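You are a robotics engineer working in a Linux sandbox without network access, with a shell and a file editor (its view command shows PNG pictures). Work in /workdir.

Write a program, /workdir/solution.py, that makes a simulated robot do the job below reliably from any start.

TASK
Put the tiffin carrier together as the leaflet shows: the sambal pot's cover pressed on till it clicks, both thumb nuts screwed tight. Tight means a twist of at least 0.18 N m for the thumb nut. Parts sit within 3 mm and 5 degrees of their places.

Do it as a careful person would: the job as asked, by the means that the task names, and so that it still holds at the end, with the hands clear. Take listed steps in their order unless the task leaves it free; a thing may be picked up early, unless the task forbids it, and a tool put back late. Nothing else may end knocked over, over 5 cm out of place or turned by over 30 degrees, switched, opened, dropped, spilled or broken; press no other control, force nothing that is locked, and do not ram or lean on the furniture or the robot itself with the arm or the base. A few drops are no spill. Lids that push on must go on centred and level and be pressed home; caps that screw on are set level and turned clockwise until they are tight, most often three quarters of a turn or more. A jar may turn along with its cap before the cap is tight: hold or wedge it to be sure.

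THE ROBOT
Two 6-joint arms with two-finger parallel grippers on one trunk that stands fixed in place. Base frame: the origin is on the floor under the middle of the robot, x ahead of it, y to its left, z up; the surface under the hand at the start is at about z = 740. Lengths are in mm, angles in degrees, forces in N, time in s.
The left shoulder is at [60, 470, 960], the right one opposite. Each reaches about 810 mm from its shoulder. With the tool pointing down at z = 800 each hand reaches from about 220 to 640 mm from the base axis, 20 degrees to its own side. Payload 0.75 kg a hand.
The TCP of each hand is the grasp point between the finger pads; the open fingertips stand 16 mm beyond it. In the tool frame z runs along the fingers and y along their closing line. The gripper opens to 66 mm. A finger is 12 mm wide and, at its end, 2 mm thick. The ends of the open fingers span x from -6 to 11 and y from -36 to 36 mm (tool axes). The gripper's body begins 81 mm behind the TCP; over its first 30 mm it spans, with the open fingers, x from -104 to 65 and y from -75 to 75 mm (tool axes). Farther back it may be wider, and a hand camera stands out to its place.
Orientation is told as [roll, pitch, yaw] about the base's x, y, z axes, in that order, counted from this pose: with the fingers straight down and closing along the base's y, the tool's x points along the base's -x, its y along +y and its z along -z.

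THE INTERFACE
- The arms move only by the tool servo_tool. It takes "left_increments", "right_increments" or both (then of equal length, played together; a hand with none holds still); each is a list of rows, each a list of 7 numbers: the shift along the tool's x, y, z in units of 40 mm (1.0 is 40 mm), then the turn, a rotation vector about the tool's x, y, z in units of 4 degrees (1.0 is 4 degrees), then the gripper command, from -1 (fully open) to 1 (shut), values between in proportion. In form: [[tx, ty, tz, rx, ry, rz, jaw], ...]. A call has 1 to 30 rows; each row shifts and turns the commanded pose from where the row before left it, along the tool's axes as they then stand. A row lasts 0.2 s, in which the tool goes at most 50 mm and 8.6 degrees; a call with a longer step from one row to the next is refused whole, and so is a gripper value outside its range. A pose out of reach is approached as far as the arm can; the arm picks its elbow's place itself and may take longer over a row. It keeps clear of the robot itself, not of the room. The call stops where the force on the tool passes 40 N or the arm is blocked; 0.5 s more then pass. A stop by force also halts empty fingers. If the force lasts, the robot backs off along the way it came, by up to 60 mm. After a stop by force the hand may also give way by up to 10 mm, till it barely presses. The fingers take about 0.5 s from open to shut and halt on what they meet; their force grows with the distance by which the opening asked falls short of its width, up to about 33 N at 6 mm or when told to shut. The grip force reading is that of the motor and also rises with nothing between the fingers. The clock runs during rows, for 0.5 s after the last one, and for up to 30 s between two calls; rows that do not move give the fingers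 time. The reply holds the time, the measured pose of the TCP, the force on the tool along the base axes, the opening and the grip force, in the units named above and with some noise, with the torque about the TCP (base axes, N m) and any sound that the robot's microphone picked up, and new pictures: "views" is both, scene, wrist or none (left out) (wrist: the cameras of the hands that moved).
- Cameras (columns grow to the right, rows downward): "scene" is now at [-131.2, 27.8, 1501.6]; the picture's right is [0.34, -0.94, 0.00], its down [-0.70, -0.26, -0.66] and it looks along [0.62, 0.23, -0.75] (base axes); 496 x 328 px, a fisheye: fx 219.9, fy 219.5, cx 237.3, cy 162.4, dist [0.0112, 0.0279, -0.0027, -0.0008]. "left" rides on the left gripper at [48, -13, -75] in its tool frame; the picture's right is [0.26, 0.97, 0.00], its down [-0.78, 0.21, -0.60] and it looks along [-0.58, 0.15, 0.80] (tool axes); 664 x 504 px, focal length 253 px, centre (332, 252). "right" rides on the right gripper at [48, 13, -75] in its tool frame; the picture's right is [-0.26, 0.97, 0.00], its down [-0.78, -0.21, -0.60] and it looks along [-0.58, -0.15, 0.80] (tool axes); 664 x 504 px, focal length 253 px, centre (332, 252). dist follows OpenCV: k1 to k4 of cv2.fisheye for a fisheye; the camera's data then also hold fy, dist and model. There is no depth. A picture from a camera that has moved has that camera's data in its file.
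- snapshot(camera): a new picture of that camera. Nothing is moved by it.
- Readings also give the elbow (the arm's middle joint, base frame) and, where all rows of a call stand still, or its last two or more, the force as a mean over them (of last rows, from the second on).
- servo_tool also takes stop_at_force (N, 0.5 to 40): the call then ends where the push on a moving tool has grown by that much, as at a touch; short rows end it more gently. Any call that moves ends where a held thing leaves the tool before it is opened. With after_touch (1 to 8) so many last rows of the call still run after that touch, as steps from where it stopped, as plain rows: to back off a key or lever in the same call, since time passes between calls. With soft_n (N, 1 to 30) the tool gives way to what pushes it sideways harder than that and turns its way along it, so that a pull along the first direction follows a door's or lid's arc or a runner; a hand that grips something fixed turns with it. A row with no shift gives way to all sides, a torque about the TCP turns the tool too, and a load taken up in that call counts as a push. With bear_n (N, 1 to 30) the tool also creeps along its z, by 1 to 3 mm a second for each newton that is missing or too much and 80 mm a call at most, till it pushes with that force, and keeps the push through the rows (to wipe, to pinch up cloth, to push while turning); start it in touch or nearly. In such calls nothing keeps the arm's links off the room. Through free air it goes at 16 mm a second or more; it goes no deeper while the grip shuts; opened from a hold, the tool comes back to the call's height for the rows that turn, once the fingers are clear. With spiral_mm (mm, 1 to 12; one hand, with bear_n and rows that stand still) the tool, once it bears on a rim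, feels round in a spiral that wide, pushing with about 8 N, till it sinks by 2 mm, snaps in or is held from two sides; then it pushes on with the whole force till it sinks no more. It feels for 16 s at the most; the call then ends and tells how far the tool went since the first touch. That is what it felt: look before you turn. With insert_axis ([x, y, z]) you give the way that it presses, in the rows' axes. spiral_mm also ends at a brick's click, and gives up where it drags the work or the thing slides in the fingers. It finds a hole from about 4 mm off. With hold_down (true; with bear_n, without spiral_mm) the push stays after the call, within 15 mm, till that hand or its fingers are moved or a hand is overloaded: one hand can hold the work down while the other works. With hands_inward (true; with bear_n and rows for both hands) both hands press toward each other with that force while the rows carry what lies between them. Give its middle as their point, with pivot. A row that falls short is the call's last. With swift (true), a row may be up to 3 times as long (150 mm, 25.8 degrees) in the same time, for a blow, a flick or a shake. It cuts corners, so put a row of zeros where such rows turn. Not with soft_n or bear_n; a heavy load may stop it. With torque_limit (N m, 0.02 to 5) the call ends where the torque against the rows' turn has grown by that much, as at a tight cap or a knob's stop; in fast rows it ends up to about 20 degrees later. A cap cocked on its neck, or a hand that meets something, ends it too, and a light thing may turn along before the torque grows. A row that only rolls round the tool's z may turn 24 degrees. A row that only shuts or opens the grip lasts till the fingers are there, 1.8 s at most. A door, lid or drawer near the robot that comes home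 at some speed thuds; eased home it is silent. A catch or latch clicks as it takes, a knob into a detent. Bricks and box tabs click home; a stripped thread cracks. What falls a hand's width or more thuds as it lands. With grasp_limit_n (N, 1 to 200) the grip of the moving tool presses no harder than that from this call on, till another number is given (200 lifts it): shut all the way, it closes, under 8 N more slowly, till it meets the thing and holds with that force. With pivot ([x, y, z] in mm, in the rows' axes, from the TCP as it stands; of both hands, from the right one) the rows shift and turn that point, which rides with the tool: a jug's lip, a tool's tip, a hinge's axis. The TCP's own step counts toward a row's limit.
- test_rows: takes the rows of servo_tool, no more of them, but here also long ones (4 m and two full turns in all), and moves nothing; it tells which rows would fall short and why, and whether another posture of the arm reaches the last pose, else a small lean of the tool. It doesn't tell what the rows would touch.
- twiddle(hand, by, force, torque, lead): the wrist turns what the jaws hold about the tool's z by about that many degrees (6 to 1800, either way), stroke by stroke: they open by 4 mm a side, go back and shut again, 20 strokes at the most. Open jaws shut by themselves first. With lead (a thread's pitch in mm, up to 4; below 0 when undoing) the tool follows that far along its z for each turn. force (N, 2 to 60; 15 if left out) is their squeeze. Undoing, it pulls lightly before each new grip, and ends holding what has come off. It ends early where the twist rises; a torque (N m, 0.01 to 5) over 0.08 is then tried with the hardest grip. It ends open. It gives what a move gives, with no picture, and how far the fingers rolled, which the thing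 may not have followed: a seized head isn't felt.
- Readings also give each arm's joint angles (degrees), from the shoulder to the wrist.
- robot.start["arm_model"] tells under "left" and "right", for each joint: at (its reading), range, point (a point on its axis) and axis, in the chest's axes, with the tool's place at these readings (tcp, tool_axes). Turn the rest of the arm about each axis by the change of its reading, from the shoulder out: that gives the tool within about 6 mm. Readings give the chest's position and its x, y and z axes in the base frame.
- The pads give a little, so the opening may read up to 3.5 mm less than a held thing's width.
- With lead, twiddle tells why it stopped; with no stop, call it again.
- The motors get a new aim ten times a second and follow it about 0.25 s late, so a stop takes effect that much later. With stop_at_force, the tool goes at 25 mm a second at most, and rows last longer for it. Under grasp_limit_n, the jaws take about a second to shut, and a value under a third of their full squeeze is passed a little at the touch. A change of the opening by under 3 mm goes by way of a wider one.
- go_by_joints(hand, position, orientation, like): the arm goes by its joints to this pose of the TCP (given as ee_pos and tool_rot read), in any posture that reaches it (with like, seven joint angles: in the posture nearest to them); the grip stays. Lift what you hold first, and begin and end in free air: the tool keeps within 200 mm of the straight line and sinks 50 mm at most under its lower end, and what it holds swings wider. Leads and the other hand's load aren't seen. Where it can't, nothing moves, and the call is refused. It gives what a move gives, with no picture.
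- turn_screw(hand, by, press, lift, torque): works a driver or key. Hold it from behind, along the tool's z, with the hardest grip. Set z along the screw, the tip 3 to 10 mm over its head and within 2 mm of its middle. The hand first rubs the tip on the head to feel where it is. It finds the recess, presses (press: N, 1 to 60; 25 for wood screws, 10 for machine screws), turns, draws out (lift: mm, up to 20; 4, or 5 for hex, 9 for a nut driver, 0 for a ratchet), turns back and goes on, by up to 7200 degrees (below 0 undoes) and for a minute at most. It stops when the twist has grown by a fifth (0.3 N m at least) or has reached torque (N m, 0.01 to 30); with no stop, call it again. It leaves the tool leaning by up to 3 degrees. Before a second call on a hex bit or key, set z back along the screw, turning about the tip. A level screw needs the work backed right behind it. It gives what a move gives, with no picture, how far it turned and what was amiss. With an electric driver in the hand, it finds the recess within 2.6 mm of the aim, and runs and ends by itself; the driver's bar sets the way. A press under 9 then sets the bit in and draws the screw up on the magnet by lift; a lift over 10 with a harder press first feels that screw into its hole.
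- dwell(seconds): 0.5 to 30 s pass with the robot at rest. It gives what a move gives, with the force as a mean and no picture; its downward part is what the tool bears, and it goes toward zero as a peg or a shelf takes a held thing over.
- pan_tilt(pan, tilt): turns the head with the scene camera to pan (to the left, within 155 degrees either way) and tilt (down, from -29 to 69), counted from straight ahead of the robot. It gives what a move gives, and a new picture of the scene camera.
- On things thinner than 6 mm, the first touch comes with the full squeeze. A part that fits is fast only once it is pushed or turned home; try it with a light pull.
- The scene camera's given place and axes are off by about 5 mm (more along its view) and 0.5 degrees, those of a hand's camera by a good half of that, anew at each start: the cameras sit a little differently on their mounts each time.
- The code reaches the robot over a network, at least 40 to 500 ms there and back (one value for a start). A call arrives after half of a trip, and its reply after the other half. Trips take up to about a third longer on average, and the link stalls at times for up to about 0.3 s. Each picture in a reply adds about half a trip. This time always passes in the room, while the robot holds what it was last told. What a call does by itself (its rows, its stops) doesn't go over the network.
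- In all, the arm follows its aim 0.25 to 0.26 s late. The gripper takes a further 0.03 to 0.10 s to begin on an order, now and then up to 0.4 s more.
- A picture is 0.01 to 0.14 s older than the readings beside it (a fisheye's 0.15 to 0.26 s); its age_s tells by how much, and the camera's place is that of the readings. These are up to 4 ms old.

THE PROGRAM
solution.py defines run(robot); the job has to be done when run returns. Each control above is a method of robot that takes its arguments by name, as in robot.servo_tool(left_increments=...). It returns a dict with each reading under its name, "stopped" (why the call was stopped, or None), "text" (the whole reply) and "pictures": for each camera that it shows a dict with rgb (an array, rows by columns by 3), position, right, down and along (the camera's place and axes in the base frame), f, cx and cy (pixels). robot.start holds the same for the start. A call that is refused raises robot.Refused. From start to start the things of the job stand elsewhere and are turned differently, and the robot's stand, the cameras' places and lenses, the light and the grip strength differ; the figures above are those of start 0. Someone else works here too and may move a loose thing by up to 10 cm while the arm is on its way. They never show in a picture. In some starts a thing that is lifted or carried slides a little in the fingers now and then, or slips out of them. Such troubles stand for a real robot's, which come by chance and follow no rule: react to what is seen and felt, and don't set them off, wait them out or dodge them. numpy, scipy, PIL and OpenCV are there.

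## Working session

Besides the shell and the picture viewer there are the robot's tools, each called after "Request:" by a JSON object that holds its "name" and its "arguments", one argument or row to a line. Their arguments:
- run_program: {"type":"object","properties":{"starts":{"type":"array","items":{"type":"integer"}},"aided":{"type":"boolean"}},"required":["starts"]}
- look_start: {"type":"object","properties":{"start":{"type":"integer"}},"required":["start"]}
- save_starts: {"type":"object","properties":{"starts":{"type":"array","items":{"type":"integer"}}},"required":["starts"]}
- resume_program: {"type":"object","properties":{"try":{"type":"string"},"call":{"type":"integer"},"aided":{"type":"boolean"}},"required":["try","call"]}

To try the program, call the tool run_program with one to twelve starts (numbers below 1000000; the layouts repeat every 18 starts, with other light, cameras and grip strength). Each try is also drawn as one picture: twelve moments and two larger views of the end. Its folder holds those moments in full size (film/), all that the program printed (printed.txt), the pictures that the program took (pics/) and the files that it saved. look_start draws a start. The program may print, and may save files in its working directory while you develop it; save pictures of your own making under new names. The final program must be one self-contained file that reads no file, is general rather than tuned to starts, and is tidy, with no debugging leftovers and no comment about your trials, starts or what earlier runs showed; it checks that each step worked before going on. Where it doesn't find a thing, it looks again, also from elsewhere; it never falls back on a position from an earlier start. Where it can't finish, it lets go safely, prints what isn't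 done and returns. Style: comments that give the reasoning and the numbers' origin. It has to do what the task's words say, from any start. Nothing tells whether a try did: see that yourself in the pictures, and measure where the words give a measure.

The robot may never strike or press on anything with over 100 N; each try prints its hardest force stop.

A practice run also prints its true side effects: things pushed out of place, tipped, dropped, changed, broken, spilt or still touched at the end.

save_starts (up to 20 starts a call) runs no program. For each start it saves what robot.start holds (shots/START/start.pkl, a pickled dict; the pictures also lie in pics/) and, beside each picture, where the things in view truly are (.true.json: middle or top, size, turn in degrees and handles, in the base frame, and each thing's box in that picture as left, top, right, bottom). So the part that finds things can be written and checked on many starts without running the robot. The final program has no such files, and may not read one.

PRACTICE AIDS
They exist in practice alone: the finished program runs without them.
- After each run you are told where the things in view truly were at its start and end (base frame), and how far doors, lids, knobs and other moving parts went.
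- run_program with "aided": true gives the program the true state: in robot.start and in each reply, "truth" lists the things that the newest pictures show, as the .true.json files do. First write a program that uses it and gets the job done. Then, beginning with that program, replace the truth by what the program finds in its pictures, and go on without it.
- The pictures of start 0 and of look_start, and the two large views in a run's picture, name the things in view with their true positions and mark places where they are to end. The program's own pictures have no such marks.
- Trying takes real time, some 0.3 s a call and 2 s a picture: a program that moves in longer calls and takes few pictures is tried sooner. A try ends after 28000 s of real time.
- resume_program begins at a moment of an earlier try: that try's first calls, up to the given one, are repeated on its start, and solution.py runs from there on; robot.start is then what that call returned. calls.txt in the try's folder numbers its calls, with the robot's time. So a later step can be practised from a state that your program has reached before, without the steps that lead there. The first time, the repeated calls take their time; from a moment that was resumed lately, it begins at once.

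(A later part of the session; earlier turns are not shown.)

```bash
cd /workdir; cat src/50_room.py src/90_run.py
```

```text
# ----------------------------------------------------------------------------
# Keeping clear, and getting about
# ----------------------------------------------------------------------------

PLATFORM = 185, 590, 840   # the front, the side and the top of the slab that the arms stand on
FOREARM_RADIUS = 55
ELBOW_ROOM = 15       # both arms stray, so they are kept so many mm farther from each other than from things


def beside_forearm(frame, points):
    """How far these points are from the forearm that begins at this frame."""
    x, y, z = apply(inverse(frame), points).T
    return np.sqrt((x - x.clip(0, FOREARM)) ** 2 + y ** 2 + z ** 2) - FOREARM_RADIUS


class Clearance:
    """Tells for joint angles how near the arm, and its load, come to anything else.

    `shapes` are pairs of a kind and a pose.  The `other` arm counts where it is, and with
    its hand rolled by each of the angles `rolls`."""

    def __init__(self, arm, opening, shapes, other=None, rolls=(0,)):
        self.arm, self.other, self.body = arm, other, hand_body(arm.sign, opening)
        self.points = np.vstack([apply(T, kind.points) for kind, T in shapes] + [np.zeros((1, 3))])
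        self.load = apply(arm.grip, arm.held.kind.points[::2]) if arm.held else np.zeros((1, 3))
        # A wall may stand right beside the slab or the table, which ends 310 mm or more beyond a tray's middle.
        self.wall = max([PLATFORM[1]] + [arm.sign * T[1, 3] + 290 for kind, T in shapes if kind is TRAY])
        if other:
            frames, hand = joint_frames(other.shoulder, other.q), hand_body(other.sign, max(other.width, other.opening))
            self.other_hand = np.vstack([apply(frames[-1] @ about(2, roll), hand.points) for roll in rolls])
            self.other_forearm = apply(frames[2], np.linspace((0, 0, 0), (FOREARM, 0, 0), 16))

    def tree(self):
        return cKDTree(self.points)

    def from_things(self, T):
        """How far the hand at T is from the shapes.  Its bulk is less well known than
        the fingers are, and swings wider, so it is taken as 5 mm larger."""
        local = apply(inverse(T), self.points)
        local = local[np.all(np.abs(local + [20, 0, 110]) < [130, 120, 170], axis=1)]
        gaps = self.body.distance(local).min(1, initial=45)
        return min(gaps[:-4].min(), gaps[-4:].min() - 5)

    def of_hand(self, T):
        """The hand's part, without the table."""
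        x, y, z = apply(T, self.body.corners.reshape(-1, 3)).T
        from_robot = min(np.maximum(x - PLATFORM[0], z - PLATFORM[2]).min(), x.min() - 60)
        return min(self.from_things(T), from_robot, self.wall - np.abs(y).max())

    def of_forearm(self, q):
        """The forearm's part.  Its elbow swings outward when the hand is drawn in."""
        elbow = joint_frames(self.arm.shoulder, q)[2]
        return min(beside_forearm(elbow, self.points[::3]).min(), self.wall - abs(elbow[1, 3]) - FOREARM_RADIUS)

    def between_arms(self, q):
        frames = joint_frames(self.arm.shoulder, q)
        if not self.other or np.linalg.norm(self.other_hand[0] - frames[-1][:3, 3]) > 600:
            return 40.0
        least = 40.0 + ELBOW_ROOM
        for points, girth in ((self.other_hand, 0), (self.other_forearm, FOREARM_RADIUS)):
            local = apply(inverse(frames[-1]), points)
            least = min(least, min(self.body.distance(local).min(), beside_forearm(frames[2], points).min()) - girth)
            if self.arm.held:
                least = min(least, cdist(local[::3], self.load[::3]).min() - girth - 5)
        return least - ELBOW_ROOM

    def __call__(self, q):
        frames = joint_frames(self.arm.shoulder, q)
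        load = apply(frames[-1], self.load)
        x, y, z = np.vstack([apply(frames[-1], self.body.corners.reshape(-1, 3)), load]).T
        # The table lies below, and a wall stands behind it.
        return min(self.of_hand(frames[-1]), self.tree.query(load, distance_upper_bound=40)[0].min(),
                   self.of_forearm(q), self.between_arms(q),
                   z.min() - TRAY_FLOOR, 820 - x.max(), self.wall - np.abs(y).max())

    def along(self, way, floor):
        """The least clearance on the way through these joint angles; the test ends below `floor`."""
        least = 40.0
        for a, b in zip(way, way[1:]):
            # A degree of each joint moves the hand by at most about so many mm.
            count = int(np.linalg.norm((b - a) * [11, 11, 8, 4, 4, 2]) / 18) + 1
            for k in range(count):
                least = min(least, self(a + (b - a) * (k + 1) / count))
                if least < floor:
                    return least
        return least


def raised(arm, q, height):
    """The joint angles for the same pose lifted to this height, and drawn in as far as that needs."""
    T = arm.tcp_at(q)
    T[2, 3] = max(T[2, 3], height)
    inward = unit((arm.shoulder - T[:3, 3]) * [1, 1, 0])
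    found = (arm.reach(shift(*inward * mm) @ T) for mm in range(0, 200, 10))
    return next((q for q in found if q is not None), q)


def ways_between(arm, start, goal):
    """Ways to the goal's joint angles, the short ones first: straight; lifted at one end or both;
    and with a step back along the fingers, or toward the arm's own side, at one end."""
    def asides(q):
        T = arm.tcp_at(q)
        found = map(arm.reach, (T @ shift(z=-70), shift(y=80 * arm.sign) @ T,
                                shift(x=-60, y=50 * arm.sign) @ T, shift(x=60) @ T))
        return [q for q in found if q is not None]

    yield [goal]
    for first, last in [(start, goal), *[(q, goal) for q in asides(start)], *[(start, q) for q in asides(goal)]]:
        for height in (860, 930, 1000, 1070):
            up, over = raised(arm, first, height), raised(arm, last, height)
            drawn_in = (up + over) / 2 + [0, -25, 20, 0, 5, 0]
            for middle in ([up], [over], [up, over], [up, drawn_in, over]):
                yield [first, *middle, last, goal]


def route(arm, goal, clearance):
    """Joint angles to pass on the way to the goal's: the shortest way that keeps 20 mm
    clear, or else the clearest.  None if every way comes too near to something."""
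    if clearance(goal) < 0:
        return None
    enough = min(20, clearance(arm.q) - 1, clearance(goal) - 1)
    best, most = None, min(8, enough - 3)
    for count, way in enumerate(ways_between(arm, arm.q, goal)):
        least = clearance.along([arm.q, *way], most)
        if least > most:
            best, most = way, least
        if most >= enough or best and count >= 16:   # steps aside are for need only
            break
    return best


# ----------------------------------------------------------------------------
# The room: the arms, the things, and the pictures that tell where they are
# ----------------------------------------------------------------------------

# This line of sight from a hand's camera (tool axes) passes well clear of the fingers.
SIGHT = unit(np.array([-0.27, 0, 0.96]))
CALIBRATED = spread(0.8, 0.25)   # how far a calibrated camera may be from where it is thought to be
PLAY = spread((0.6, 0.6, 0.4), (0.4, 0.4, 0.6))   # an eye is 1 mm wider than its rod all round


def standing(mm, degrees):
    """The doubt of a thing on a level floor: it may only shift and turn."""
    return spread((mm, mm, 0.3), (0.2, 0.2, degrees))


class Room:
    def __init__(self, robot, things):
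        self.robot = robot
        self.arms = [Arm(robot, "left"), Arm(robot, "right")]
        self.arms[0].other, self.arms[1].other = self.arms[::-1]
        self.things, self.pictures, self.belief = list(things), [], None
        self.front = None      # the x of the table's front edge
        self.site = None       # where the carrier is to be built
        self.frame, self.fitted = None, []   # the carrier as far as it is built
        self.rng = np.random.default_rng(0)
        self.failures = 0      # of the present step; with each, chance has more say in the choice of a grasp

    def known(self, *but):
        return [thing for thing in self.things if thing.stay and thing not in but]

    def shapes(self, *but):
        return [(thing.kind, thing.pose) for thing in self.known(*but)]

    def furniture(self):
        return [(thing.kind, thing.pose) for thing in self.known() if thing.kind in (TRAY, RACK, LEAFLET)]

    def top(self):
        """The carrier's uppermost tier or its lid, which shows well, in a list of one or none."""
        return [thing for thing in self.fitted if thing.kind.outline in (tier_outline, lid_outline)][-1:]

    def floor_at(self, place):
        for tray in self.known():
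            if tray.kind is TRAY and np.all(np.abs(apply(inverse(tray.pose), (*place[:2], 0))[:2]) < (150, 160)):
                return TRAY_FLOOR
        return TABLE

    def footing(self, kind, T, mm, degrees):
        """The guess and the doubt for a thing that rests at about T.  It stands level on the
        floor there, unless it is so near to a tray's rim that it may lean on it."""
        floor, points = self.floor_at(T[:3, 3]), apply(T, kind.points)
        leans = any(cdist(apply(tray.pose, TRAY.points), points).min() < 9
                    for tray in self.known() if tray.kind is TRAY)
        if leans or abs(T[2, 3] - floor) > 7 or tilt(T) > 4:
            return T, spread((mm, mm, 2), (1.5, 1.5, degrees))
        return shift(*T[:2, 3], floor) @ about(2, heading(T)), standing(mm, degrees)

    def clearance(self, arm):
        return Clearance(arm, max(arm.width, arm.opening), self.shapes(arm.held), arm.other)

    def travel(self, arm, goal):
        """Takes the arm to these joint angles, with the other one out of the way."""
        self.park(arm.other)
        way = route(arm, goal, self.clearance(arm))
        if way is None:
            raise Trouble(f"there is no clear way for the {arm.side} arm")
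        arm.go(way)

    def make_way(self, arm, down, up):
        """Parks the other arm if it is near where this hand is about to go, straight down and up."""
        clearance = Clearance(arm, max(arm.width, arm.opening) + 8, [], arm.other)
        way = [joints_for(arm.shoulder, shift(z=z) @ arm.tcp) for z in np.linspace(-down, up, 9)]
        if min(clearance.between_arms(q) for q in [arm.q, *way]) < 3:
            log('   MAKE WAY')
            self.park(arm.other)

    @staticmethod
    def parking(arm):
        """High over the arm's own corner of the table."""
        return shift(310, 400 * arm.sign, 1020) @ DOWN

    def is_parked(self, arm):
        return np.linalg.norm(arm.miss(self.parking(arm))[:3]) < 40

    def park(self, arm):
        if not self.is_parked(arm):
            way = route(arm, joints_for(arm.shoulder, self.parking(arm)), self.clearance(arm))
            if way is None:
                raise Trouble(f"there is no clear way back for the {arm.side} arm")
            arm.go(way)

    def renew(self, thing, T, doubt):
        """The thing has moved or may have, so earlier pictures no longer tell where it is."""
        thing.stay = Stay(T, doubt)

    def stir(self, mm=1.0, degrees=0.7):
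        """The carrier has been touched and may have slid by about so much."""
        frame = self.frame
        self.renew(frame, shift(*frame.pose[:2, 3], TABLE) @ about(2, heading(frame.pose)), standing(mm, degrees))
        for thing in self.fitted:
            thing.stay = Stay(thing.seat, PLAY, frame.stay)

    def adjust(self, *fresh, rounds=1):
        pictures = [picture for picture in self.pictures if picture.sightings]
        # The first pictures, from all over the table, and the latest are enough for the calibration.
        pictures = list(dict.fromkeys([*pictures[:26], *pictures[-36:], *fresh]))
        return [Adjustment(self.arms, pictures, [thing.stay for thing in self.known()]) for _ in range(rounds)][-1]

    def photograph(self, arm):
        picture = Picture(arm, self.robot.snapshot(camera=arm.side)["pictures"][arm.side], self.arms)
        self.pictures.append(picture)
        return picture

    def sight(self, picture, thing):
        """Fits the thing's outline where it should be, and failing that in a wider round, though not so wide as
        to take in its neighbours.  Where there are many places to choose from, a scrap of it always fits one."""
        if thing.holder:
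            thing.holder.grip = inverse(thing.holder.tcp) @ thing.stay.pose
        doubt = self.adjust(picture).doubt(picture, thing.stay) + np.diag(spread(0.2, 0.1) ** 2)
        mm = np.sqrt(np.trace(doubt[:3, :3]))
        for wider in (1.5, 4) if mm < 15 else (1.5,):
            record(self, picture, thing, doubt * wider ** 2)
            sighting = best_sighting(picture, thing.kind, thing.stay.pose, doubt * wider ** 2,
                                     self.known(thing), self.rng)
            log('   look', self.pictures.index(picture), picture.arm.side, thing.name, 'match %.2f share %.2f' % (sighting.match, sighting.share), to_twist(inverse(thing.stay.pose) @ sighting.pose) * [1, 1, 1, 57, 57, 57] if sighting.match else '', 'sd %.1f' % np.sqrt(np.trace(doubt[:3, :3])))
            if sighting.is_good and (mm < 10 or sighting.match > 0.65 and sighting.share > 0.3):
                sighting.stay = thing.stay
                picture.sightings.append(sighting)
                return True
        return False

    def look(self, arm, things):
        """Takes a picture and returns those of the things that are found in it."""
        picture = self.photograph(arm)
        found = [thing for thing in things if self.sight(picture, thing)]
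        self.belief = self.adjust(rounds=3)
        for thing in things:
            if thing.holder:
                thing.holder.grip = inverse(thing.holder.tcp) @ thing.stay.pose
        keep(self, picture, things, found)
        picture.shelve()
        return found

    def viewpoints(self, arm, point):
        """Joint angles, drawn by lot, from which the arm's camera has this point before it."""
        toward = point - arm.shoulder
        facing_it, clearance = about(2, np.degrees(np.arctan2(toward[1], toward[0]))), self.clearance(arm)
        for lean, side, yaw, far in self.rng.uniform((-5, -45, -170, 115), (70, 45, 170, 270), (600, 4)):
            turn = (facing_it @ about(1, -lean) @ about(0, side) @ about(2, yaw) @ DOWN)[:3, :3]
            q = arm.reach(pose(turn, point - turn @ (arm.mount[:3, 3] + far * SIGHT)), 3)
            if q is not None and clearance(q) > 15:
                yield q

    def measure(self, thing, bases, points, within, movers, views=1):
        """Looks till it is known within so many mm how these points of the thing (its axes)
        lie to the last of `bases`; the other bases help to find that one.

        Each time the view is taken that promises most.  The arms `movers` go where they
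        are needed.  The thing has to show in at least so many `views`."""
        pair, seen, still = [thing, *bases[-1:]], [], list(self.arms)
        places = apply(thing.pose, points)
        # How each point shifts with a twist of either part; its height matters only half as much.
        moves = np.array([np.hstack([sign * adjoint(shift(*-place) @ part.pose)[:3]
                                     for part, sign in zip(pair, (1, -1))]) for place in places]) * [[1], [1], [0.5]]

        def blur(covariance):
            return np.sqrt(np.einsum("kij,jl,kil->k", moves, covariance, moves).max())

        def promise(arm, q):
            view = View(arm, q - arm.offset, self.arms)
            weights = block_diag(*[view.foresee(part, self.known(part)) for part in pair])
            camera = np.vstack([adjoint(inverse(part.pose) @ view.camera) for part in pair]) * CALIBRATED
            gain = covariance @ weights.T
            noise = np.eye(len(weights)) + weights @ (covariance + camera @ camera.T) @ weights.T
            # Going somewhere has to be worth a sixth of the error, and more if it is far.
            effort = np.abs(q - arm.q).sum()
            return blur(covariance - gain @ np.linalg.solve(noise, gain.T)) * (1 + 0.15 * (effort > 0) + effort / 2500)

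        self.belief = self.adjust()
        for _ in range(views + 5):
            covariance = self.belief.covariance(*[part.stay for part in pair])
            if blur(covariance) < within and seen.count(thing) >= views and pair[-1] in seen:
                log('  measured blur %.2f' % blur(covariance), *[truth(self, part) for part in pair])
                return
            choices = [(promise(arm, arm.q), arm, arm.q) for arm in still]
            if not choices or min(choice[0] for choice in choices) > min(within, 0.9 * blur(covariance)):
                choices += [(promise(arm, q), arm, q) for arm in movers
                            for q in itertools.islice(self.viewpoints(arm, places.mean(0)), 40)]
            for _, arm, q in sorted(choices, key=lambda choice: choice[0])[:6]:
                way = route(arm, q, self.clearance(arm)) if np.any(q != arm.q) else []
                if way is not None:
                    log('   view', arm.side, 'blur %.2f' % blur(covariance), 'moves' if way else 'stays')
                    arm.go(way)
                    seen += self.look(arm, [*bases, thing])
                    still = [other for other in still if other is not arm]
                    break
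        unseen = [part for part in pair if part not in seen]
        if unseen or blur(self.belief.covariance(*[part.stay for part in pair])) > 2 * within:
            raise Trouble(f"the {(unseen or pair[-1:])[0].name} is not to be seen where it should be")


# ----------------------------------------------------------------------------
# The whole job
# ----------------------------------------------------------------------------


def back_off(room, arm):
    """Draws the hand out from among the things: straight up, or back along empty fingers if that is clearer."""
    if not arm.held:
        arm.set_opening(max(arm.opening, arm.width + 8))
    for step in range(8):
        clearance = room.clearance(arm)
        if step > 1 and clearance(arm.q) > 12 and not (arm.held and to_clear_rods(room, arm.held)):
            return
        ways = [shift(z=25) @ arm.tcp] + [arm.tcp @ shift(z=-25)] * (not arm.held)
        ways = [T for T in ways if arm.reach(T) is not None and T[2, 3] < 1080]
        if not ways:
            return
        arm.steer(max(ways, key=lambda T: clearance(arm.reach(T))), touching=True)


def put_away(room, arm):
    """Stands what is still in the hand at a free place, by feel.  The hand is held as the grasp has it: if the
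    thing has turned in the fingers it rights itself, whereas a hand that made up for that might meet the table."""
    thing, clearance = arm.held, Clearance(arm, arm.grasp.letting, room.shapes(arm.held))
    room.park(arm.other)
    for place in free_places(room, thing):
        place, _ = best_hold(arm, thing.kind, place, arm.grasp, HOVER, clearance)
        way = place is not None and route(arm, arm.reach(shift(z=HOVER) @ place @ arm.grasp.tool), room.clearance(arm))
        if way:
            arm.go(way)
            arm.grip = inverse(arm.grasp.tool)
            lower(arm, place)
            release(arm, arm.grasp.letting, HOVER)
            return
    raise Trouble(f"there is no place to put the {thing.name} down")


def turn_up(room, nut):
    """Sets a fallen nut down a quarter turn nearer to upright: it is taken with the hand leaning one
    way, and let go with the hand leaning the other.  From its side it falls onto its collar by itself
    once it has been tipped by 40 degrees; from its top it has to be brought nearly all the way."""
    kind, slants = (NUT, (10, 25, 35, 50)) if nut.kind is FALLEN[NUT] else (FALLEN[NUT], (10, 20))

    def likeness(first, second):
        """The cosine between the nut's axes in the hand, with a grasp of the present kind and one of the next."""
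        return (inverse(first.tool) @ nut.kind.rest)[:3, 2] @ (inverse(second.tool) @ kind.rest)[:3, 2]
    alike = {grasp: max(GRASPS[kind], key=functools.partial(likeness, grasp)) for grasp in GRASPS[nut.kind]}

    def way_from(T):
        choices = ([grasp for grasp in alike if likeness(grasp, alike[grasp]) > np.cos(np.radians(slant))]
                   for slant in slants)
        return next(filter(None, (choose_grasp(room, nut, T, T, HOVER, room.arms, grasps) for grasps in choices)), None)
    if not way_from(nut.pose):
        return set_aside(room, nut, way_from)
    arm, grasp = way_from(nut.pose)
    pick(room, arm, nut, grasp)
    log('turn up', arm.side, np.degrees(np.arccos(likeness(grasp, alike[grasp]))), truth(room, nut))
    nut.kind, arm.grasp, arm.grip = kind, alike[grasp], inverse(alike[grasp].tool)
    put_away(room, arm)


def withdraw(room):
    """From whatever state: both hands empty and parked.  A hand that leans is under the other one, so it goes first."""
    for arm in room.arms:
        arm.anchor()
    for arm in sorted(room.arms, key=lambda arm: (arm.held is not None, -tilt(arm.tcp))):
        if not room.is_parked(arm) or arm.held:
            back_off(room, arm)
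            if arm.held:
                put_away(room, arm)
            with contextlib.suppress(Trouble):   # the other hand may be in its way for now
                room.park(arm)
    for arm in room.arms:
        room.park(arm)


def take_stock(room):
    """Empties the hands, finds all things anew, stands up fallen nuts and brings the carrier back
    to its site.  It may swivel about the rod that it is drawn by, so that can take a few goes."""
    for goes_left in range(4, -1, -1):
        withdraw(room)
        survey(room)
        fallen = [thing for thing in room.known() if thing.kind in (FALLEN[NUT], UPTURNED_NUT)]
        if fallen and not goes_left:
            raise Trouble(f"a {fallen[0].name} cannot be stood up")
        if fallen:
            turn_up(room, fallen[0])
        elif not (goes_left and room.frame and is_shifted(room) and draw_back(room)):
            return


def attempt(room, task, needs, action):
    """Does a step.  Whatever goes wrong, the hands withdraw, look at all things anew and begin the step again."""
    for room.failures in range(8):
        try:
            if room.failures:
                take_stock(room)
            missing = [thing.name for thing in needs if not thing.stay]
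            if missing:
                raise Trouble(f"the {missing[0]} is not found")
            action()
            log('DONE', task, room.arms[0].reply['t'])
            print(f"Done with {task}.")
            return True
        except Exception as trouble:
            log('TROUBLE', task, room.arms[0].reply['t'], traceback.format_exc(-4))
            print(f"Trouble with {task}: {trouble}")
    return False


def run(robot):
    frame, lid, handle = Thing("tiffin frame", FRAME), Thing("tiffin lid", LID), Thing("tiffin handle", HANDLE)
    green, yellow, pink = (Thing(f"{colour} tiffin tier", kind)
                           for colour, kind in zip(("green", "yellow", "pink"), TINTS))
    divider, pot, cover = Thing("tier divider", DIVIDER), Thing("sambal pot", POT), Thing("sambal pot cover", COVER)
    nuts = [Thing("thumb nut", NUT), Thing("thumb nut", NUT)]
    # Big things are looked for first, since they hide the small ones and mimic their edges.
    room = Room(robot, [green, yellow, pink, lid, frame, handle, divider, pot, cover, *nuts])

    def fitting(joint):
        return f"fitting the {joint.thing.name}", [], lambda: fit(room, joint)

    def start_next_nut():
        loose = [nut for nut in nuts if nut not in room.fitted]
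        rods = [x for x in (ROD_X, -ROD_X) if all(nut in loose or nut.seat[0, 3] * x < 0 for nut in nuts)]
        # An earlier try may have left a nut on a rod already.
        pairs = [(nut, x) for nut in loose for x in rods
                 if np.linalg.norm(apply(inverse(frame.pose), nut.pose[:3, 3]) - (x, 0, 162)) < 8]
        start_nut(room, *(pairs or pairing(room, frame.pose, loose, rods)[1])[0])

    def tightening(which, aim):
        return "tightening the nuts", nuts, lambda: tighten(room, *room.fitted[-2:][::which], aim)

    # The leaflet's order.  The divider stands across the tier's eyes, in slots that begin 31 mm
    # above its seat; the pot stands in a ring 6.6 mm deep.  One nut is brought down first so
    # that the handle lies flat, and so that it holds while the other is tightened.
    steps = [("finding the things", [], lambda: take_stock(room)),
             ("setting up the frame", [frame, *nuts], lambda: place_frame(room, frame)),
             fitting(on_rods(green, frame, 4, 43.5)),
             fitting(Joint(divider, green, shift(z=4.3) @ about(2, 90), [(50, 0, 0), (-50, 0, 0)], 31, 55, 0.6)),
             fitting(on_rods(yellow, frame, 50, 43.5)),
             fitting(on_rods(pink, frame, 96, 43.5)),
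             fitting(Joint(pot, pink, shift(z=5.5), CENTRE, 6.6, 40, 0.6)),
             ("closing the sambal pot", [], lambda: close_pot(room, cover, pot)),
             fitting(on_rods(lid, frame, 141.5, 7)),
             fitting(on_rods(handle, frame, 153.5, 0)),
             ("starting the first nut", nuts, start_next_nut),
             ("starting the second nut", nuts, start_next_nut),
             tightening(-1, SNUG), tightening(1, AIM), tightening(-1, AIM)]
    while steps and attempt(room, *steps[0]):
        steps.pop(0)
    attempt(room, "clearing the hands", [], lambda: withdraw(room))
    undone = dict.fromkeys(step[0] for step in steps)
    print("Not done: " + ", ".join(undone) if undone else "The tiffin carrier is put together.")
```

```bash
cd /workdir; cat src/20_arm.py; sed -n 195,302p src/40_vision.py; cat /tmp/o6.py
```

```text
# ----------------------------------------------------------------------------
# Moving an arm
# ----------------------------------------------------------------------------

OPEN = 66.0
# A moving joint trails its command by this many degrees (its friction over its
# stiffness), and gravity pulls the shoulder and elbow down by the second set.
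# Both were measured by driving each joint to and fro.
DEAD_BAND = np.array([0.23, 0.7, 0.38, 0.12, 0.1, 0.36])
SAG = np.array([0, -0.9, -0.55, 0, 0, 0])
STIFFNESS = np.radians([43, 265, 227, 10.4, 37, 10.4])   # N m for a degree, from the force readings against the lag


class Arm:
    """One arm.  All poses and joint angles are true ones: readings plus `offset`."""

    def __init__(self, robot, side):
        self.robot, self.side = robot, side
        self.sign = 1 if side == "left" else -1
        self.shoulder = np.array([60.0, 470.0 * self.sign, 960.0])
        self.offset = np.zeros(6)      # true minus read joint angles, found by Adjustment
        self.sag = SAG.copy()          # command minus reading in the middle of the dead band
        self.opening = OPEN            # as commanded
        self.held = self.grasp = self.grip = None   # the thing in the hand, how it is held, its pose in tool axes
        self.other, self.heard = None, []
        self.take_reading(robot.start)
        self.command = self.reading.copy()
        picture = robot.start["pictures"][side]
        self.focal, self.size = picture["f"], np.array(np.shape(picture["rgb"])[1::-1])
        self.middle = np.array([picture["cx"], picture["cy"]]) - 0.5  # as a pixel's index
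        self.told_mount = inverse(self.tcp_at(self.reading)) @ camera_pose(picture)
        self.mount = self.told_mount.copy()

    def take_reading(self, reply):
        turn = Rotation.from_euler("xyz", reply[self.side + "_tool_rot"], degrees=True).as_matrix()
        self.reading = joints_for(self.shoulder, pose(turn, reply[self.side + "_ee_pos"]) @ DOWN)
        self.width = reply[self.side + "_grip_width"]
        self.reply = reply

    @property
    def q(self):
        return self.reading + self.offset

    @property
    def tcp(self):
        return self.tcp_at(self.q)

    def tcp_at(self, q):
        return joint_frames(self.shoulder, q)[-1]

    def reach(self, T, spare=0):
        """The joint angles for this pose if they lie `spare` degrees within range."""
        q = joints_for(self.shoulder, T)
        if np.all(np.abs(q - self.offset - JOINT_RANGE.mean(1)) < np.ptp(JOINT_RANGE, axis=1) / 2 - spare):
            return q
        return None

    def anchor(self):
        """Rows are steps from the robot's own aim.  Only this call tells where that aim is."""
        self.command = self.reading + self.sag
        T = self.tcp_at(self.command)
        angles = Rotation.from_matrix((T @ DOWN)[:3, :3]).as_euler("xyz", degrees=True)
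        self.take_reading(self.robot.go_by_joints(
            hand=self.side, position=T[:3, 3].tolist(), orientation=angles.tolist(),
            like=list(self.reply[self.side + "_joint angles"])))

    def send(self, rows, **options):
        """Plays rows, each a twist and the fingers' opening.  After a Trouble the arms have to be anchored anew."""
        rows = [[*map(float, twist / spread(40, 4)), 1 - 2 * opening / OPEN] for twist, opening in rows]
        for first in range(0, len(rows), 30):
            reply = self.robot.servo_tool(**{self.side + "_increments": rows[first:first + 30]}, **options)
            self.take_reading(reply)
            self.other.take_reading(reply)
            self.heard += re.findall("heard: (.*)", reply["text"])
            for arm in (self, self.other):
                is_lost = f"{arm.side} hand): the held thing left" in reply["text"]
                if arm.held and (arm.width < arm.grasp.width / 3 or is_lost):
                    raise Trouble(f"the {arm.let_go().name} has slipped out of the {arm.side} hand")
            if reply["stopped"] or "out of reach" in reply["text"]:
                raise Trouble(f"the {self.side} arm was stopped: {reply['stopped'] or 'it fell short'}")

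    def play(self, commands, rest=0):
        """Sends joint commands as rows of a length that is allowed, and `rest` rows that stand still."""
        steps = []
        for a, b in zip([self.command, *commands], commands):
            twist = to_twist(inverse(self.tcp_at(a)) @ self.tcp_at(b))
            count = int(max(np.linalg.norm(twist[:3]) / 45, np.degrees(np.linalg.norm(twist[3:])) / 8)) + 1
            poses = [self.tcp_at(c) for c in np.linspace(a, b, count + 1)]
            steps += [to_twist(inverse(u) @ v) for u, v in zip(poses, poses[1:])]
        self.send([(step, self.opening) for step in steps + [np.zeros(6)] * rest])
        if len(commands):
            self.command = commands[-1]

    def wind(self, *moves):
        """Each move sets the fingers' opening and then sends the last joint to an angle; a
        greater one is clockwise.  The arm follows a row late, so the fingers wait for a row
        that stands still."""
        rows = []
        for self.opening, angle in moves:
            degrees = angle - self.command[5]
            count = int(abs(degrees) / 23) + 1
            rows += [(spread(0, (0, 0, turn)), self.opening) for turn in [0, *[degrees / count] * count, 0]]
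            self.command = np.r_[self.command[:5], angle]
        self.send(rows)

    @property
    def twist(self):
        """The N m with which the last joint turns clockwise, its own friction included."""
        return -self.tcp_at(self.reading)[:3, 2] @ self.reply[self.side + "_ft_torque"]

    def follow(self, way, pace=30, touching=False):
        """Goes through these joint angles, at most `pace` mm and a fifth as many degrees a row.

        A joint that is to turn is led by its dead band, so that it starts at once and
        ends on the spot; one that is to stay is put in the band's middle, where the
        noise of its aim does not stir it.  In free air the lag that is left shows the sag."""
        commands = []
        for a, b in zip([self.q, *way], way):
            sense = np.sign(b - a) * (np.abs(b - a) > 0.02)
            probes = [self.tcp_at(a + (b - a) * t) for t in np.linspace(0, 1, 7)]
            size = np.max([np.linalg.norm(to_twist(inverse(u) @ v).reshape(2, 3), axis=1)
                           for u, v in zip(probes, probes[1:])], axis=0) * 6
            count = int(max(size[0], 5 * np.degrees(size[1])) / pace) + 1
            commands += [a + (b - a) * (k + 1) / count - self.offset + self.sag + DEAD_BAND * sense
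                         for k in range(count)]
        self.play(commands, rest=1)
        if not touching:
            lag = self.command - self.reading - self.sag - DEAD_BAND * sense
            self.sag = self.sag + 0.5 * np.abs(sense) * np.clip(lag, -1, 1)

    def go(self, way):
        """Goes through these joint angles and stops at each, so that no corner is cut."""
        for q in way:
            if np.abs(q - self.q).max() > 0.3:
                self.follow([q])

    def miss(self, goal, point=(0, 0, 0)):
        """How far a point of the tool is from its place at the goal, and the turn left."""
        now = self.tcp
        return np.r_[apply(goal, point) - apply(now, point), to_twist(goal @ inverse(now))[3:]]

    def line(self, start, goal, step=15):
        """Joint angles along the straight way between two poses."""
        twist = to_twist(inverse(start) @ goal)
        count = int(np.linalg.norm(twist[:3]) / step) + 1
        return np.array([joints_for(self.shoulder, start @ from_twist(twist * (k + 1) / count)) for k in range(count)])

    def steer(self, goal, point=(0, 0, 0), pace=15, touching=False):
        """One straight move to the goal.

        The three big joints stick and cannot be turned by a hair.  Where that would
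        be needed they stay, and the wrist, which follows better, brings `point`
        (tool axes) to its place sideways and sets the heading."""
        way = self.line(self.tcp, goal)
        turn = way[-1] - self.q
        change = np.where((np.abs(turn) < [0.1, 0.2, 0.25, 0, 0, 0]), -turn, 0)
        J = (adjoint(shift(*-apply(goal, point))) @ jacobian(self.shoulder, way[-1]))[[0, 1, 5]] * [[1], [1], [100]]
        change[3:] = -np.linalg.solve(J[:, 3:].T @ J[:, 3:] + 0.02 * np.eye(3), J[:, 3:].T @ J @ change)
        self.follow(list(way + change * (np.arange(len(way))[:, None] + 1) / len(way)), pace, touching)

    def settle(self, goal, point=(0, 0, 0), within=0.5, height=2.0, touching=False):
        """Steers till the point is `within` so many mm sideways and `height` in height.
        A move scatters by about 0.8 mm sideways and 2.5 mm in height, so this takes a few.
        A hand that has landed on something is 8 mm short or more; a smaller lag is sag."""
        for turn in range(10):
            miss = self.miss(goal, point)
            sideways = max(np.hypot(*miss[:2]), 60 * abs(miss[5]), 25 * np.hypot(*miss[3:5]))
            if sideways < within and abs(miss[2]) < height:
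                return
            self.steer(goal, point, touching=touching and (turn > 4 or np.linalg.norm(miss[:3]) > 6.5))

    def drop_of(self, mm, point):
        """The turn of the shoulder alone that lowers a point of the tool by so many mm."""
        reach = np.hypot(*(apply(self.tcp, point) - self.shoulder)[:2])
        return np.array([0, np.degrees(mm / reach), 0, 0, 0, 0])

    def push(self, newtons, point):
        """Presses straight down with a point of the tool that is in touch.  Each joint is
        sent ahead by what it yields under that load, so nothing is pushed sideways."""
        levers = np.degrees(adjoint(shift(*-apply(self.tcp, point))) @ jacobian(self.shoulder, self.q))[2] / 1000
        lead = -newtons * levers / STIFFNESS
        lead += np.clip(lead, -DEAD_BAND, DEAD_BAND)
        self.play(list(np.linspace(self.command, self.reading + self.sag + lead, 5)[1:]), rest=2)

    def let_go(self):
        """Notes that the held thing is no longer in the hand, and returns it."""
        thing = self.held
        thing.stay = Stay(thing.pose, spread(1.5, 1.5))
        self.held = thing.holder = None
        return thing

    def set_opening(self, opening):
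        self.opening = float(np.clip(opening, 0, OPEN))
        self.play([], rest=3)


def camera_pose(picture):
    u, _, v = np.linalg.svd(np.transpose([picture["right"], picture["down"], picture["along"]]))
    return pose(u @ v, picture["position"])
            gaps, contrast = picture.nearest_edges(pixels, normals, edges[:, 9], reach)
            slopes, twist = np.einsum("ni,nij->nj", normals, moves), np.zeros(6)
            for k in range(4):
                # A clear edge is found to about 0.3 pixels; stray ones count for less and less.
                trust = np.clip(contrast / 12, 0, 1) * (contrast > 2.5) / 0.3 ** 2
                trust /= 1 + ((gaps - slopes @ twist) / max(0.3, reach / (2 + k))) ** 2
                twist = np.linalg.solve(slopes.T * trust @ slopes + belief, slopes.T * trust @ gaps - belief @ away)
            self.pose = self.pose @ from_twist(twist)
        aligned = picture.agreement((pixels + gaps[:, None] * normals)[None], normals, 0)[0] > 0.3
        # Close to the lens the model's own errors of 0.2 mm are more than a pixel.
        near = np.maximum(0.75, 0.25 * np.linalg.norm(moves[:, 0, :3], axis=1))
        self.hits = (np.abs(gaps - slopes @ twist) < near) & (contrast > 2.5) & aligned
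        self.match = min(self.hits.mean() / kind.plain, 1)
        self.merit = self.match - ODDNESS * (away + twist) @ belief @ (away + twist)
        rows = picture.tempered(np.c_[slopes, gaps] * np.sqrt(trust)[:, None], kind, self.seen)
        self.weights, self.target = rows[:, :6], rows[:, 6]
        self.stay, self.misfit = None, None

    @property
    def is_good(self):
        return self.match > 0.55 and self.merit > 0.45


def best_sighting(picture, kind, guess, doubt, others, rng):
    """Fits from the guess itself and from up to three hunts; a very good fit ends it early."""
    best = Sighting(picture, kind, guess, guess, doubt, others)
    for _ in range(3):
        if best.merit > 0.85 or best.share < 0.02:
            break
        found = Sighting(picture, kind, hunt(picture, kind, guess, doubt, others, rng), guess, doubt, others)
        again = np.abs(apply(found.pose, kind.points[::20]) - apply(best.pose, kind.points[::20])).max() < 1
        best = max(best, found, key=lambda sighting: sighting.merit)
        if again:
            break
    return best


# What is not known of an arm at the start: the task gives 2 to 6 degrees for the
# tool, made up by the joints' zeros, and some mm and 0.3 degrees for the camera.
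CALIBRATION_DOUBT = np.r_[1.5, 1, 1, 3, 2, 3, spread((2.5, 2.5, 3.5), 0.3)]
SLIP_DOUBT = spread(0.3, 0.1)


class Adjustment:
    """One round of least squares over each arm's joint offsets and camera mount, each
    picture's slip and each stay's pose.  It moves them all to what best explains the
    sightings, and then tells how sure they are."""

    def __init__(self, arms, pictures, stays):
        stays = [*stays, *[s.stay for picture in pictures for s in picture.sightings]]
        stays = list(dict.fromkeys(stays + [stay.base for stay in stays if stay.base]))
        self.slots, self.size = {}, 0
        for item in [*arms, *pictures, *stays]:
            self.slots[item] = self.size + np.arange(12 if item in arms else 6)
            self.size += len(self.slots[item])
        normal, pull = np.zeros((self.size, self.size)), np.zeros(self.size)

        def add(items, rows, misfit, weight):
            slot = self.slot(items)
            normal[np.ix_(slot, slot)] += rows.T @ weight @ rows
            pull[slot] -= rows.T @ weight @ misfit

        for arm in arms:
            away = np.r_[arm.offset, to_twist(inverse(arm.told_mount) @ arm.mount)]
            add([arm], np.eye(12), away, np.diag(CALIBRATION_DOUBT ** -2))
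        for stay in stays:
            # A thing may lean on a rim or a peg, so a guess that is far off loses its weight.
            away = to_twist(inverse(stay.expected) @ stay.pose)
            weight = np.linalg.inv(stay.doubt + np.diag(away ** 2) / 4)
            if stay.base:
                add([stay, stay.base], np.c_[np.eye(6), -adjoint(inverse(stay.guess))], away, weight)
            else:
                add([stay], np.eye(6), away, weight)
        for picture in pictures:
            add([picture], np.eye(6), picture.slip, np.diag(SLIP_DOUBT ** -2))
            for s, (local, slopes) in zip(picture.sightings, self.links(picture, [s.stay for s in picture.sightings])):
                misfit = s.weights @ to_twist(inverse(s.seen) @ local) - s.target
                # A sighting counts in full at first, and less if it then stays at odds with the rest.
                s.misfit = 0 if s.misfit is None else misfit @ misfit
                add([picture.arm, picture, s.stay], s.weights @ slopes, misfit, np.eye(6) / (1 + s.misfit / 25))
        self.factor = cho_factor(normal, check_finite=False)
        step = cho_solve(self.factor, pull, check_finite=False)
        for arm in arms:
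            arm.offset = arm.offset + step[self.slots[arm]][:6]
            arm.mount = arm.mount @ from_twist(step[self.slots[arm]][6:])
        for picture in pictures:
            picture.slip = picture.slip + step[self.slots[picture]]
        for stay in stays:
            stay.pose = stay.pose @ from_twist(step[self.slots[stay]])

    def slot(self, items):
        return np.concatenate([self.slots[item] for item in items])

    @staticmethod
    def links(picture, stays):
        """Each stay's pose in camera axes, and how that moves with the unknowns of arm, picture and stay."""
        arm, back = picture.arm, inverse(picture.camera)
        slopes = np.c_[adjoint(back) @ jacobian(arm.shoulder, picture.reading + arm.offset), np.eye(6), np.eye(6)]
        return [(back @ stay.pose, np.c_[-adjoint(inverse(back @ stay.pose)) @ slopes, np.eye(6)]) for stay in stays]

    def covariance(self, *items):
        slot = self.slot(items)
        return cho_solve(self.factor, 1.0 * (np.arange(self.size)[:, None] == slot), check_finite=False)[slot]

    def doubt(self, picture, stay):
        """How unsure a stay's pose is as this camera sees it."""
        _, slopes = self.links(picture, [stay])[0]
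        return slopes @ self.covariance(picture.arm, picture, stay) @ slopes.T
import sys
exec(open('/tmp/offlib.py').read().replace("build.source()","SRC").replace("import build;","import build,glob; SRC=''.join(open(f).read() for f in sorted(glob.glob(sys.argv[1]+'/*.py'))); SRC=build.source() if sys.argv[1]=='new' else build.source().split('# ---')[0]+SRC;"))
LAY=pickle.load(open('/tmp/layouts.pkl','rb')); S0=pickle.load(open('/workdir/shots/40/start.pkl','rb'))
for run in sys.argv[2:]:
    st=int(run.split('start')[1]); t0=time.time(); r=R(); r.start=dict(S0,pictures={k:dict(v,f=json.load(open(f'/workdir/runs/{run}/pics/000_{k}.json'))['f']) for k,v in S0['pictures'].items() if k!='scene'})
    F=[f for n,f in sorted([(int(os.path.basename(f).split('_')[0]),f) for f in glob.glob(f'/workdir/runs/{run}/pics/*.png') if '/000_' not in f and 'scene' not in f])][:14]
    th=[Thing(k,v) for k,v in dict(green=SLOTTED_TIER,yellow=PLAIN_TIER,pink=SEATED_TIER,lid=LID).items()]; room=Room(r,th)
    P=[pic(room,f) for f in F]; room.pictures+=P; calibrate(room,P)
    tr=np.array([t['centre'] for t in LAY[st%18] if t['name'].endswith(('tiffin tier','tiffin lid'))])
    err=[int(np.linalg.norm(tr-apply(t.pose,(0,0,t.kind.height/2)),axis=1).min()) for t in room.known()]
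    z=[np.abs(np.r_[a.offset,to_twist(inverse(a.told_mount)@a.mount)]/CALIBRATION_DOUBT).max().round(1) for a in room.arms]
    ss=[s for p in P for s in p.sightings]; both=sum(len({s.picture.arm for s in ss if s.stay is t.stay})==2 for t in room.known())
    print(st,'err',*err,'| z',*z,'| pics',*[sum(p.arm is a and bool(p.sightings) for p in P) for a in room.arms],'both',both,'misfit %.0f/%.0f'%(np.median([s.misfit for s in ss]),max(s.misfit for s in ss)),'%.0fs'%(time.time()-t0),flush=True)
```

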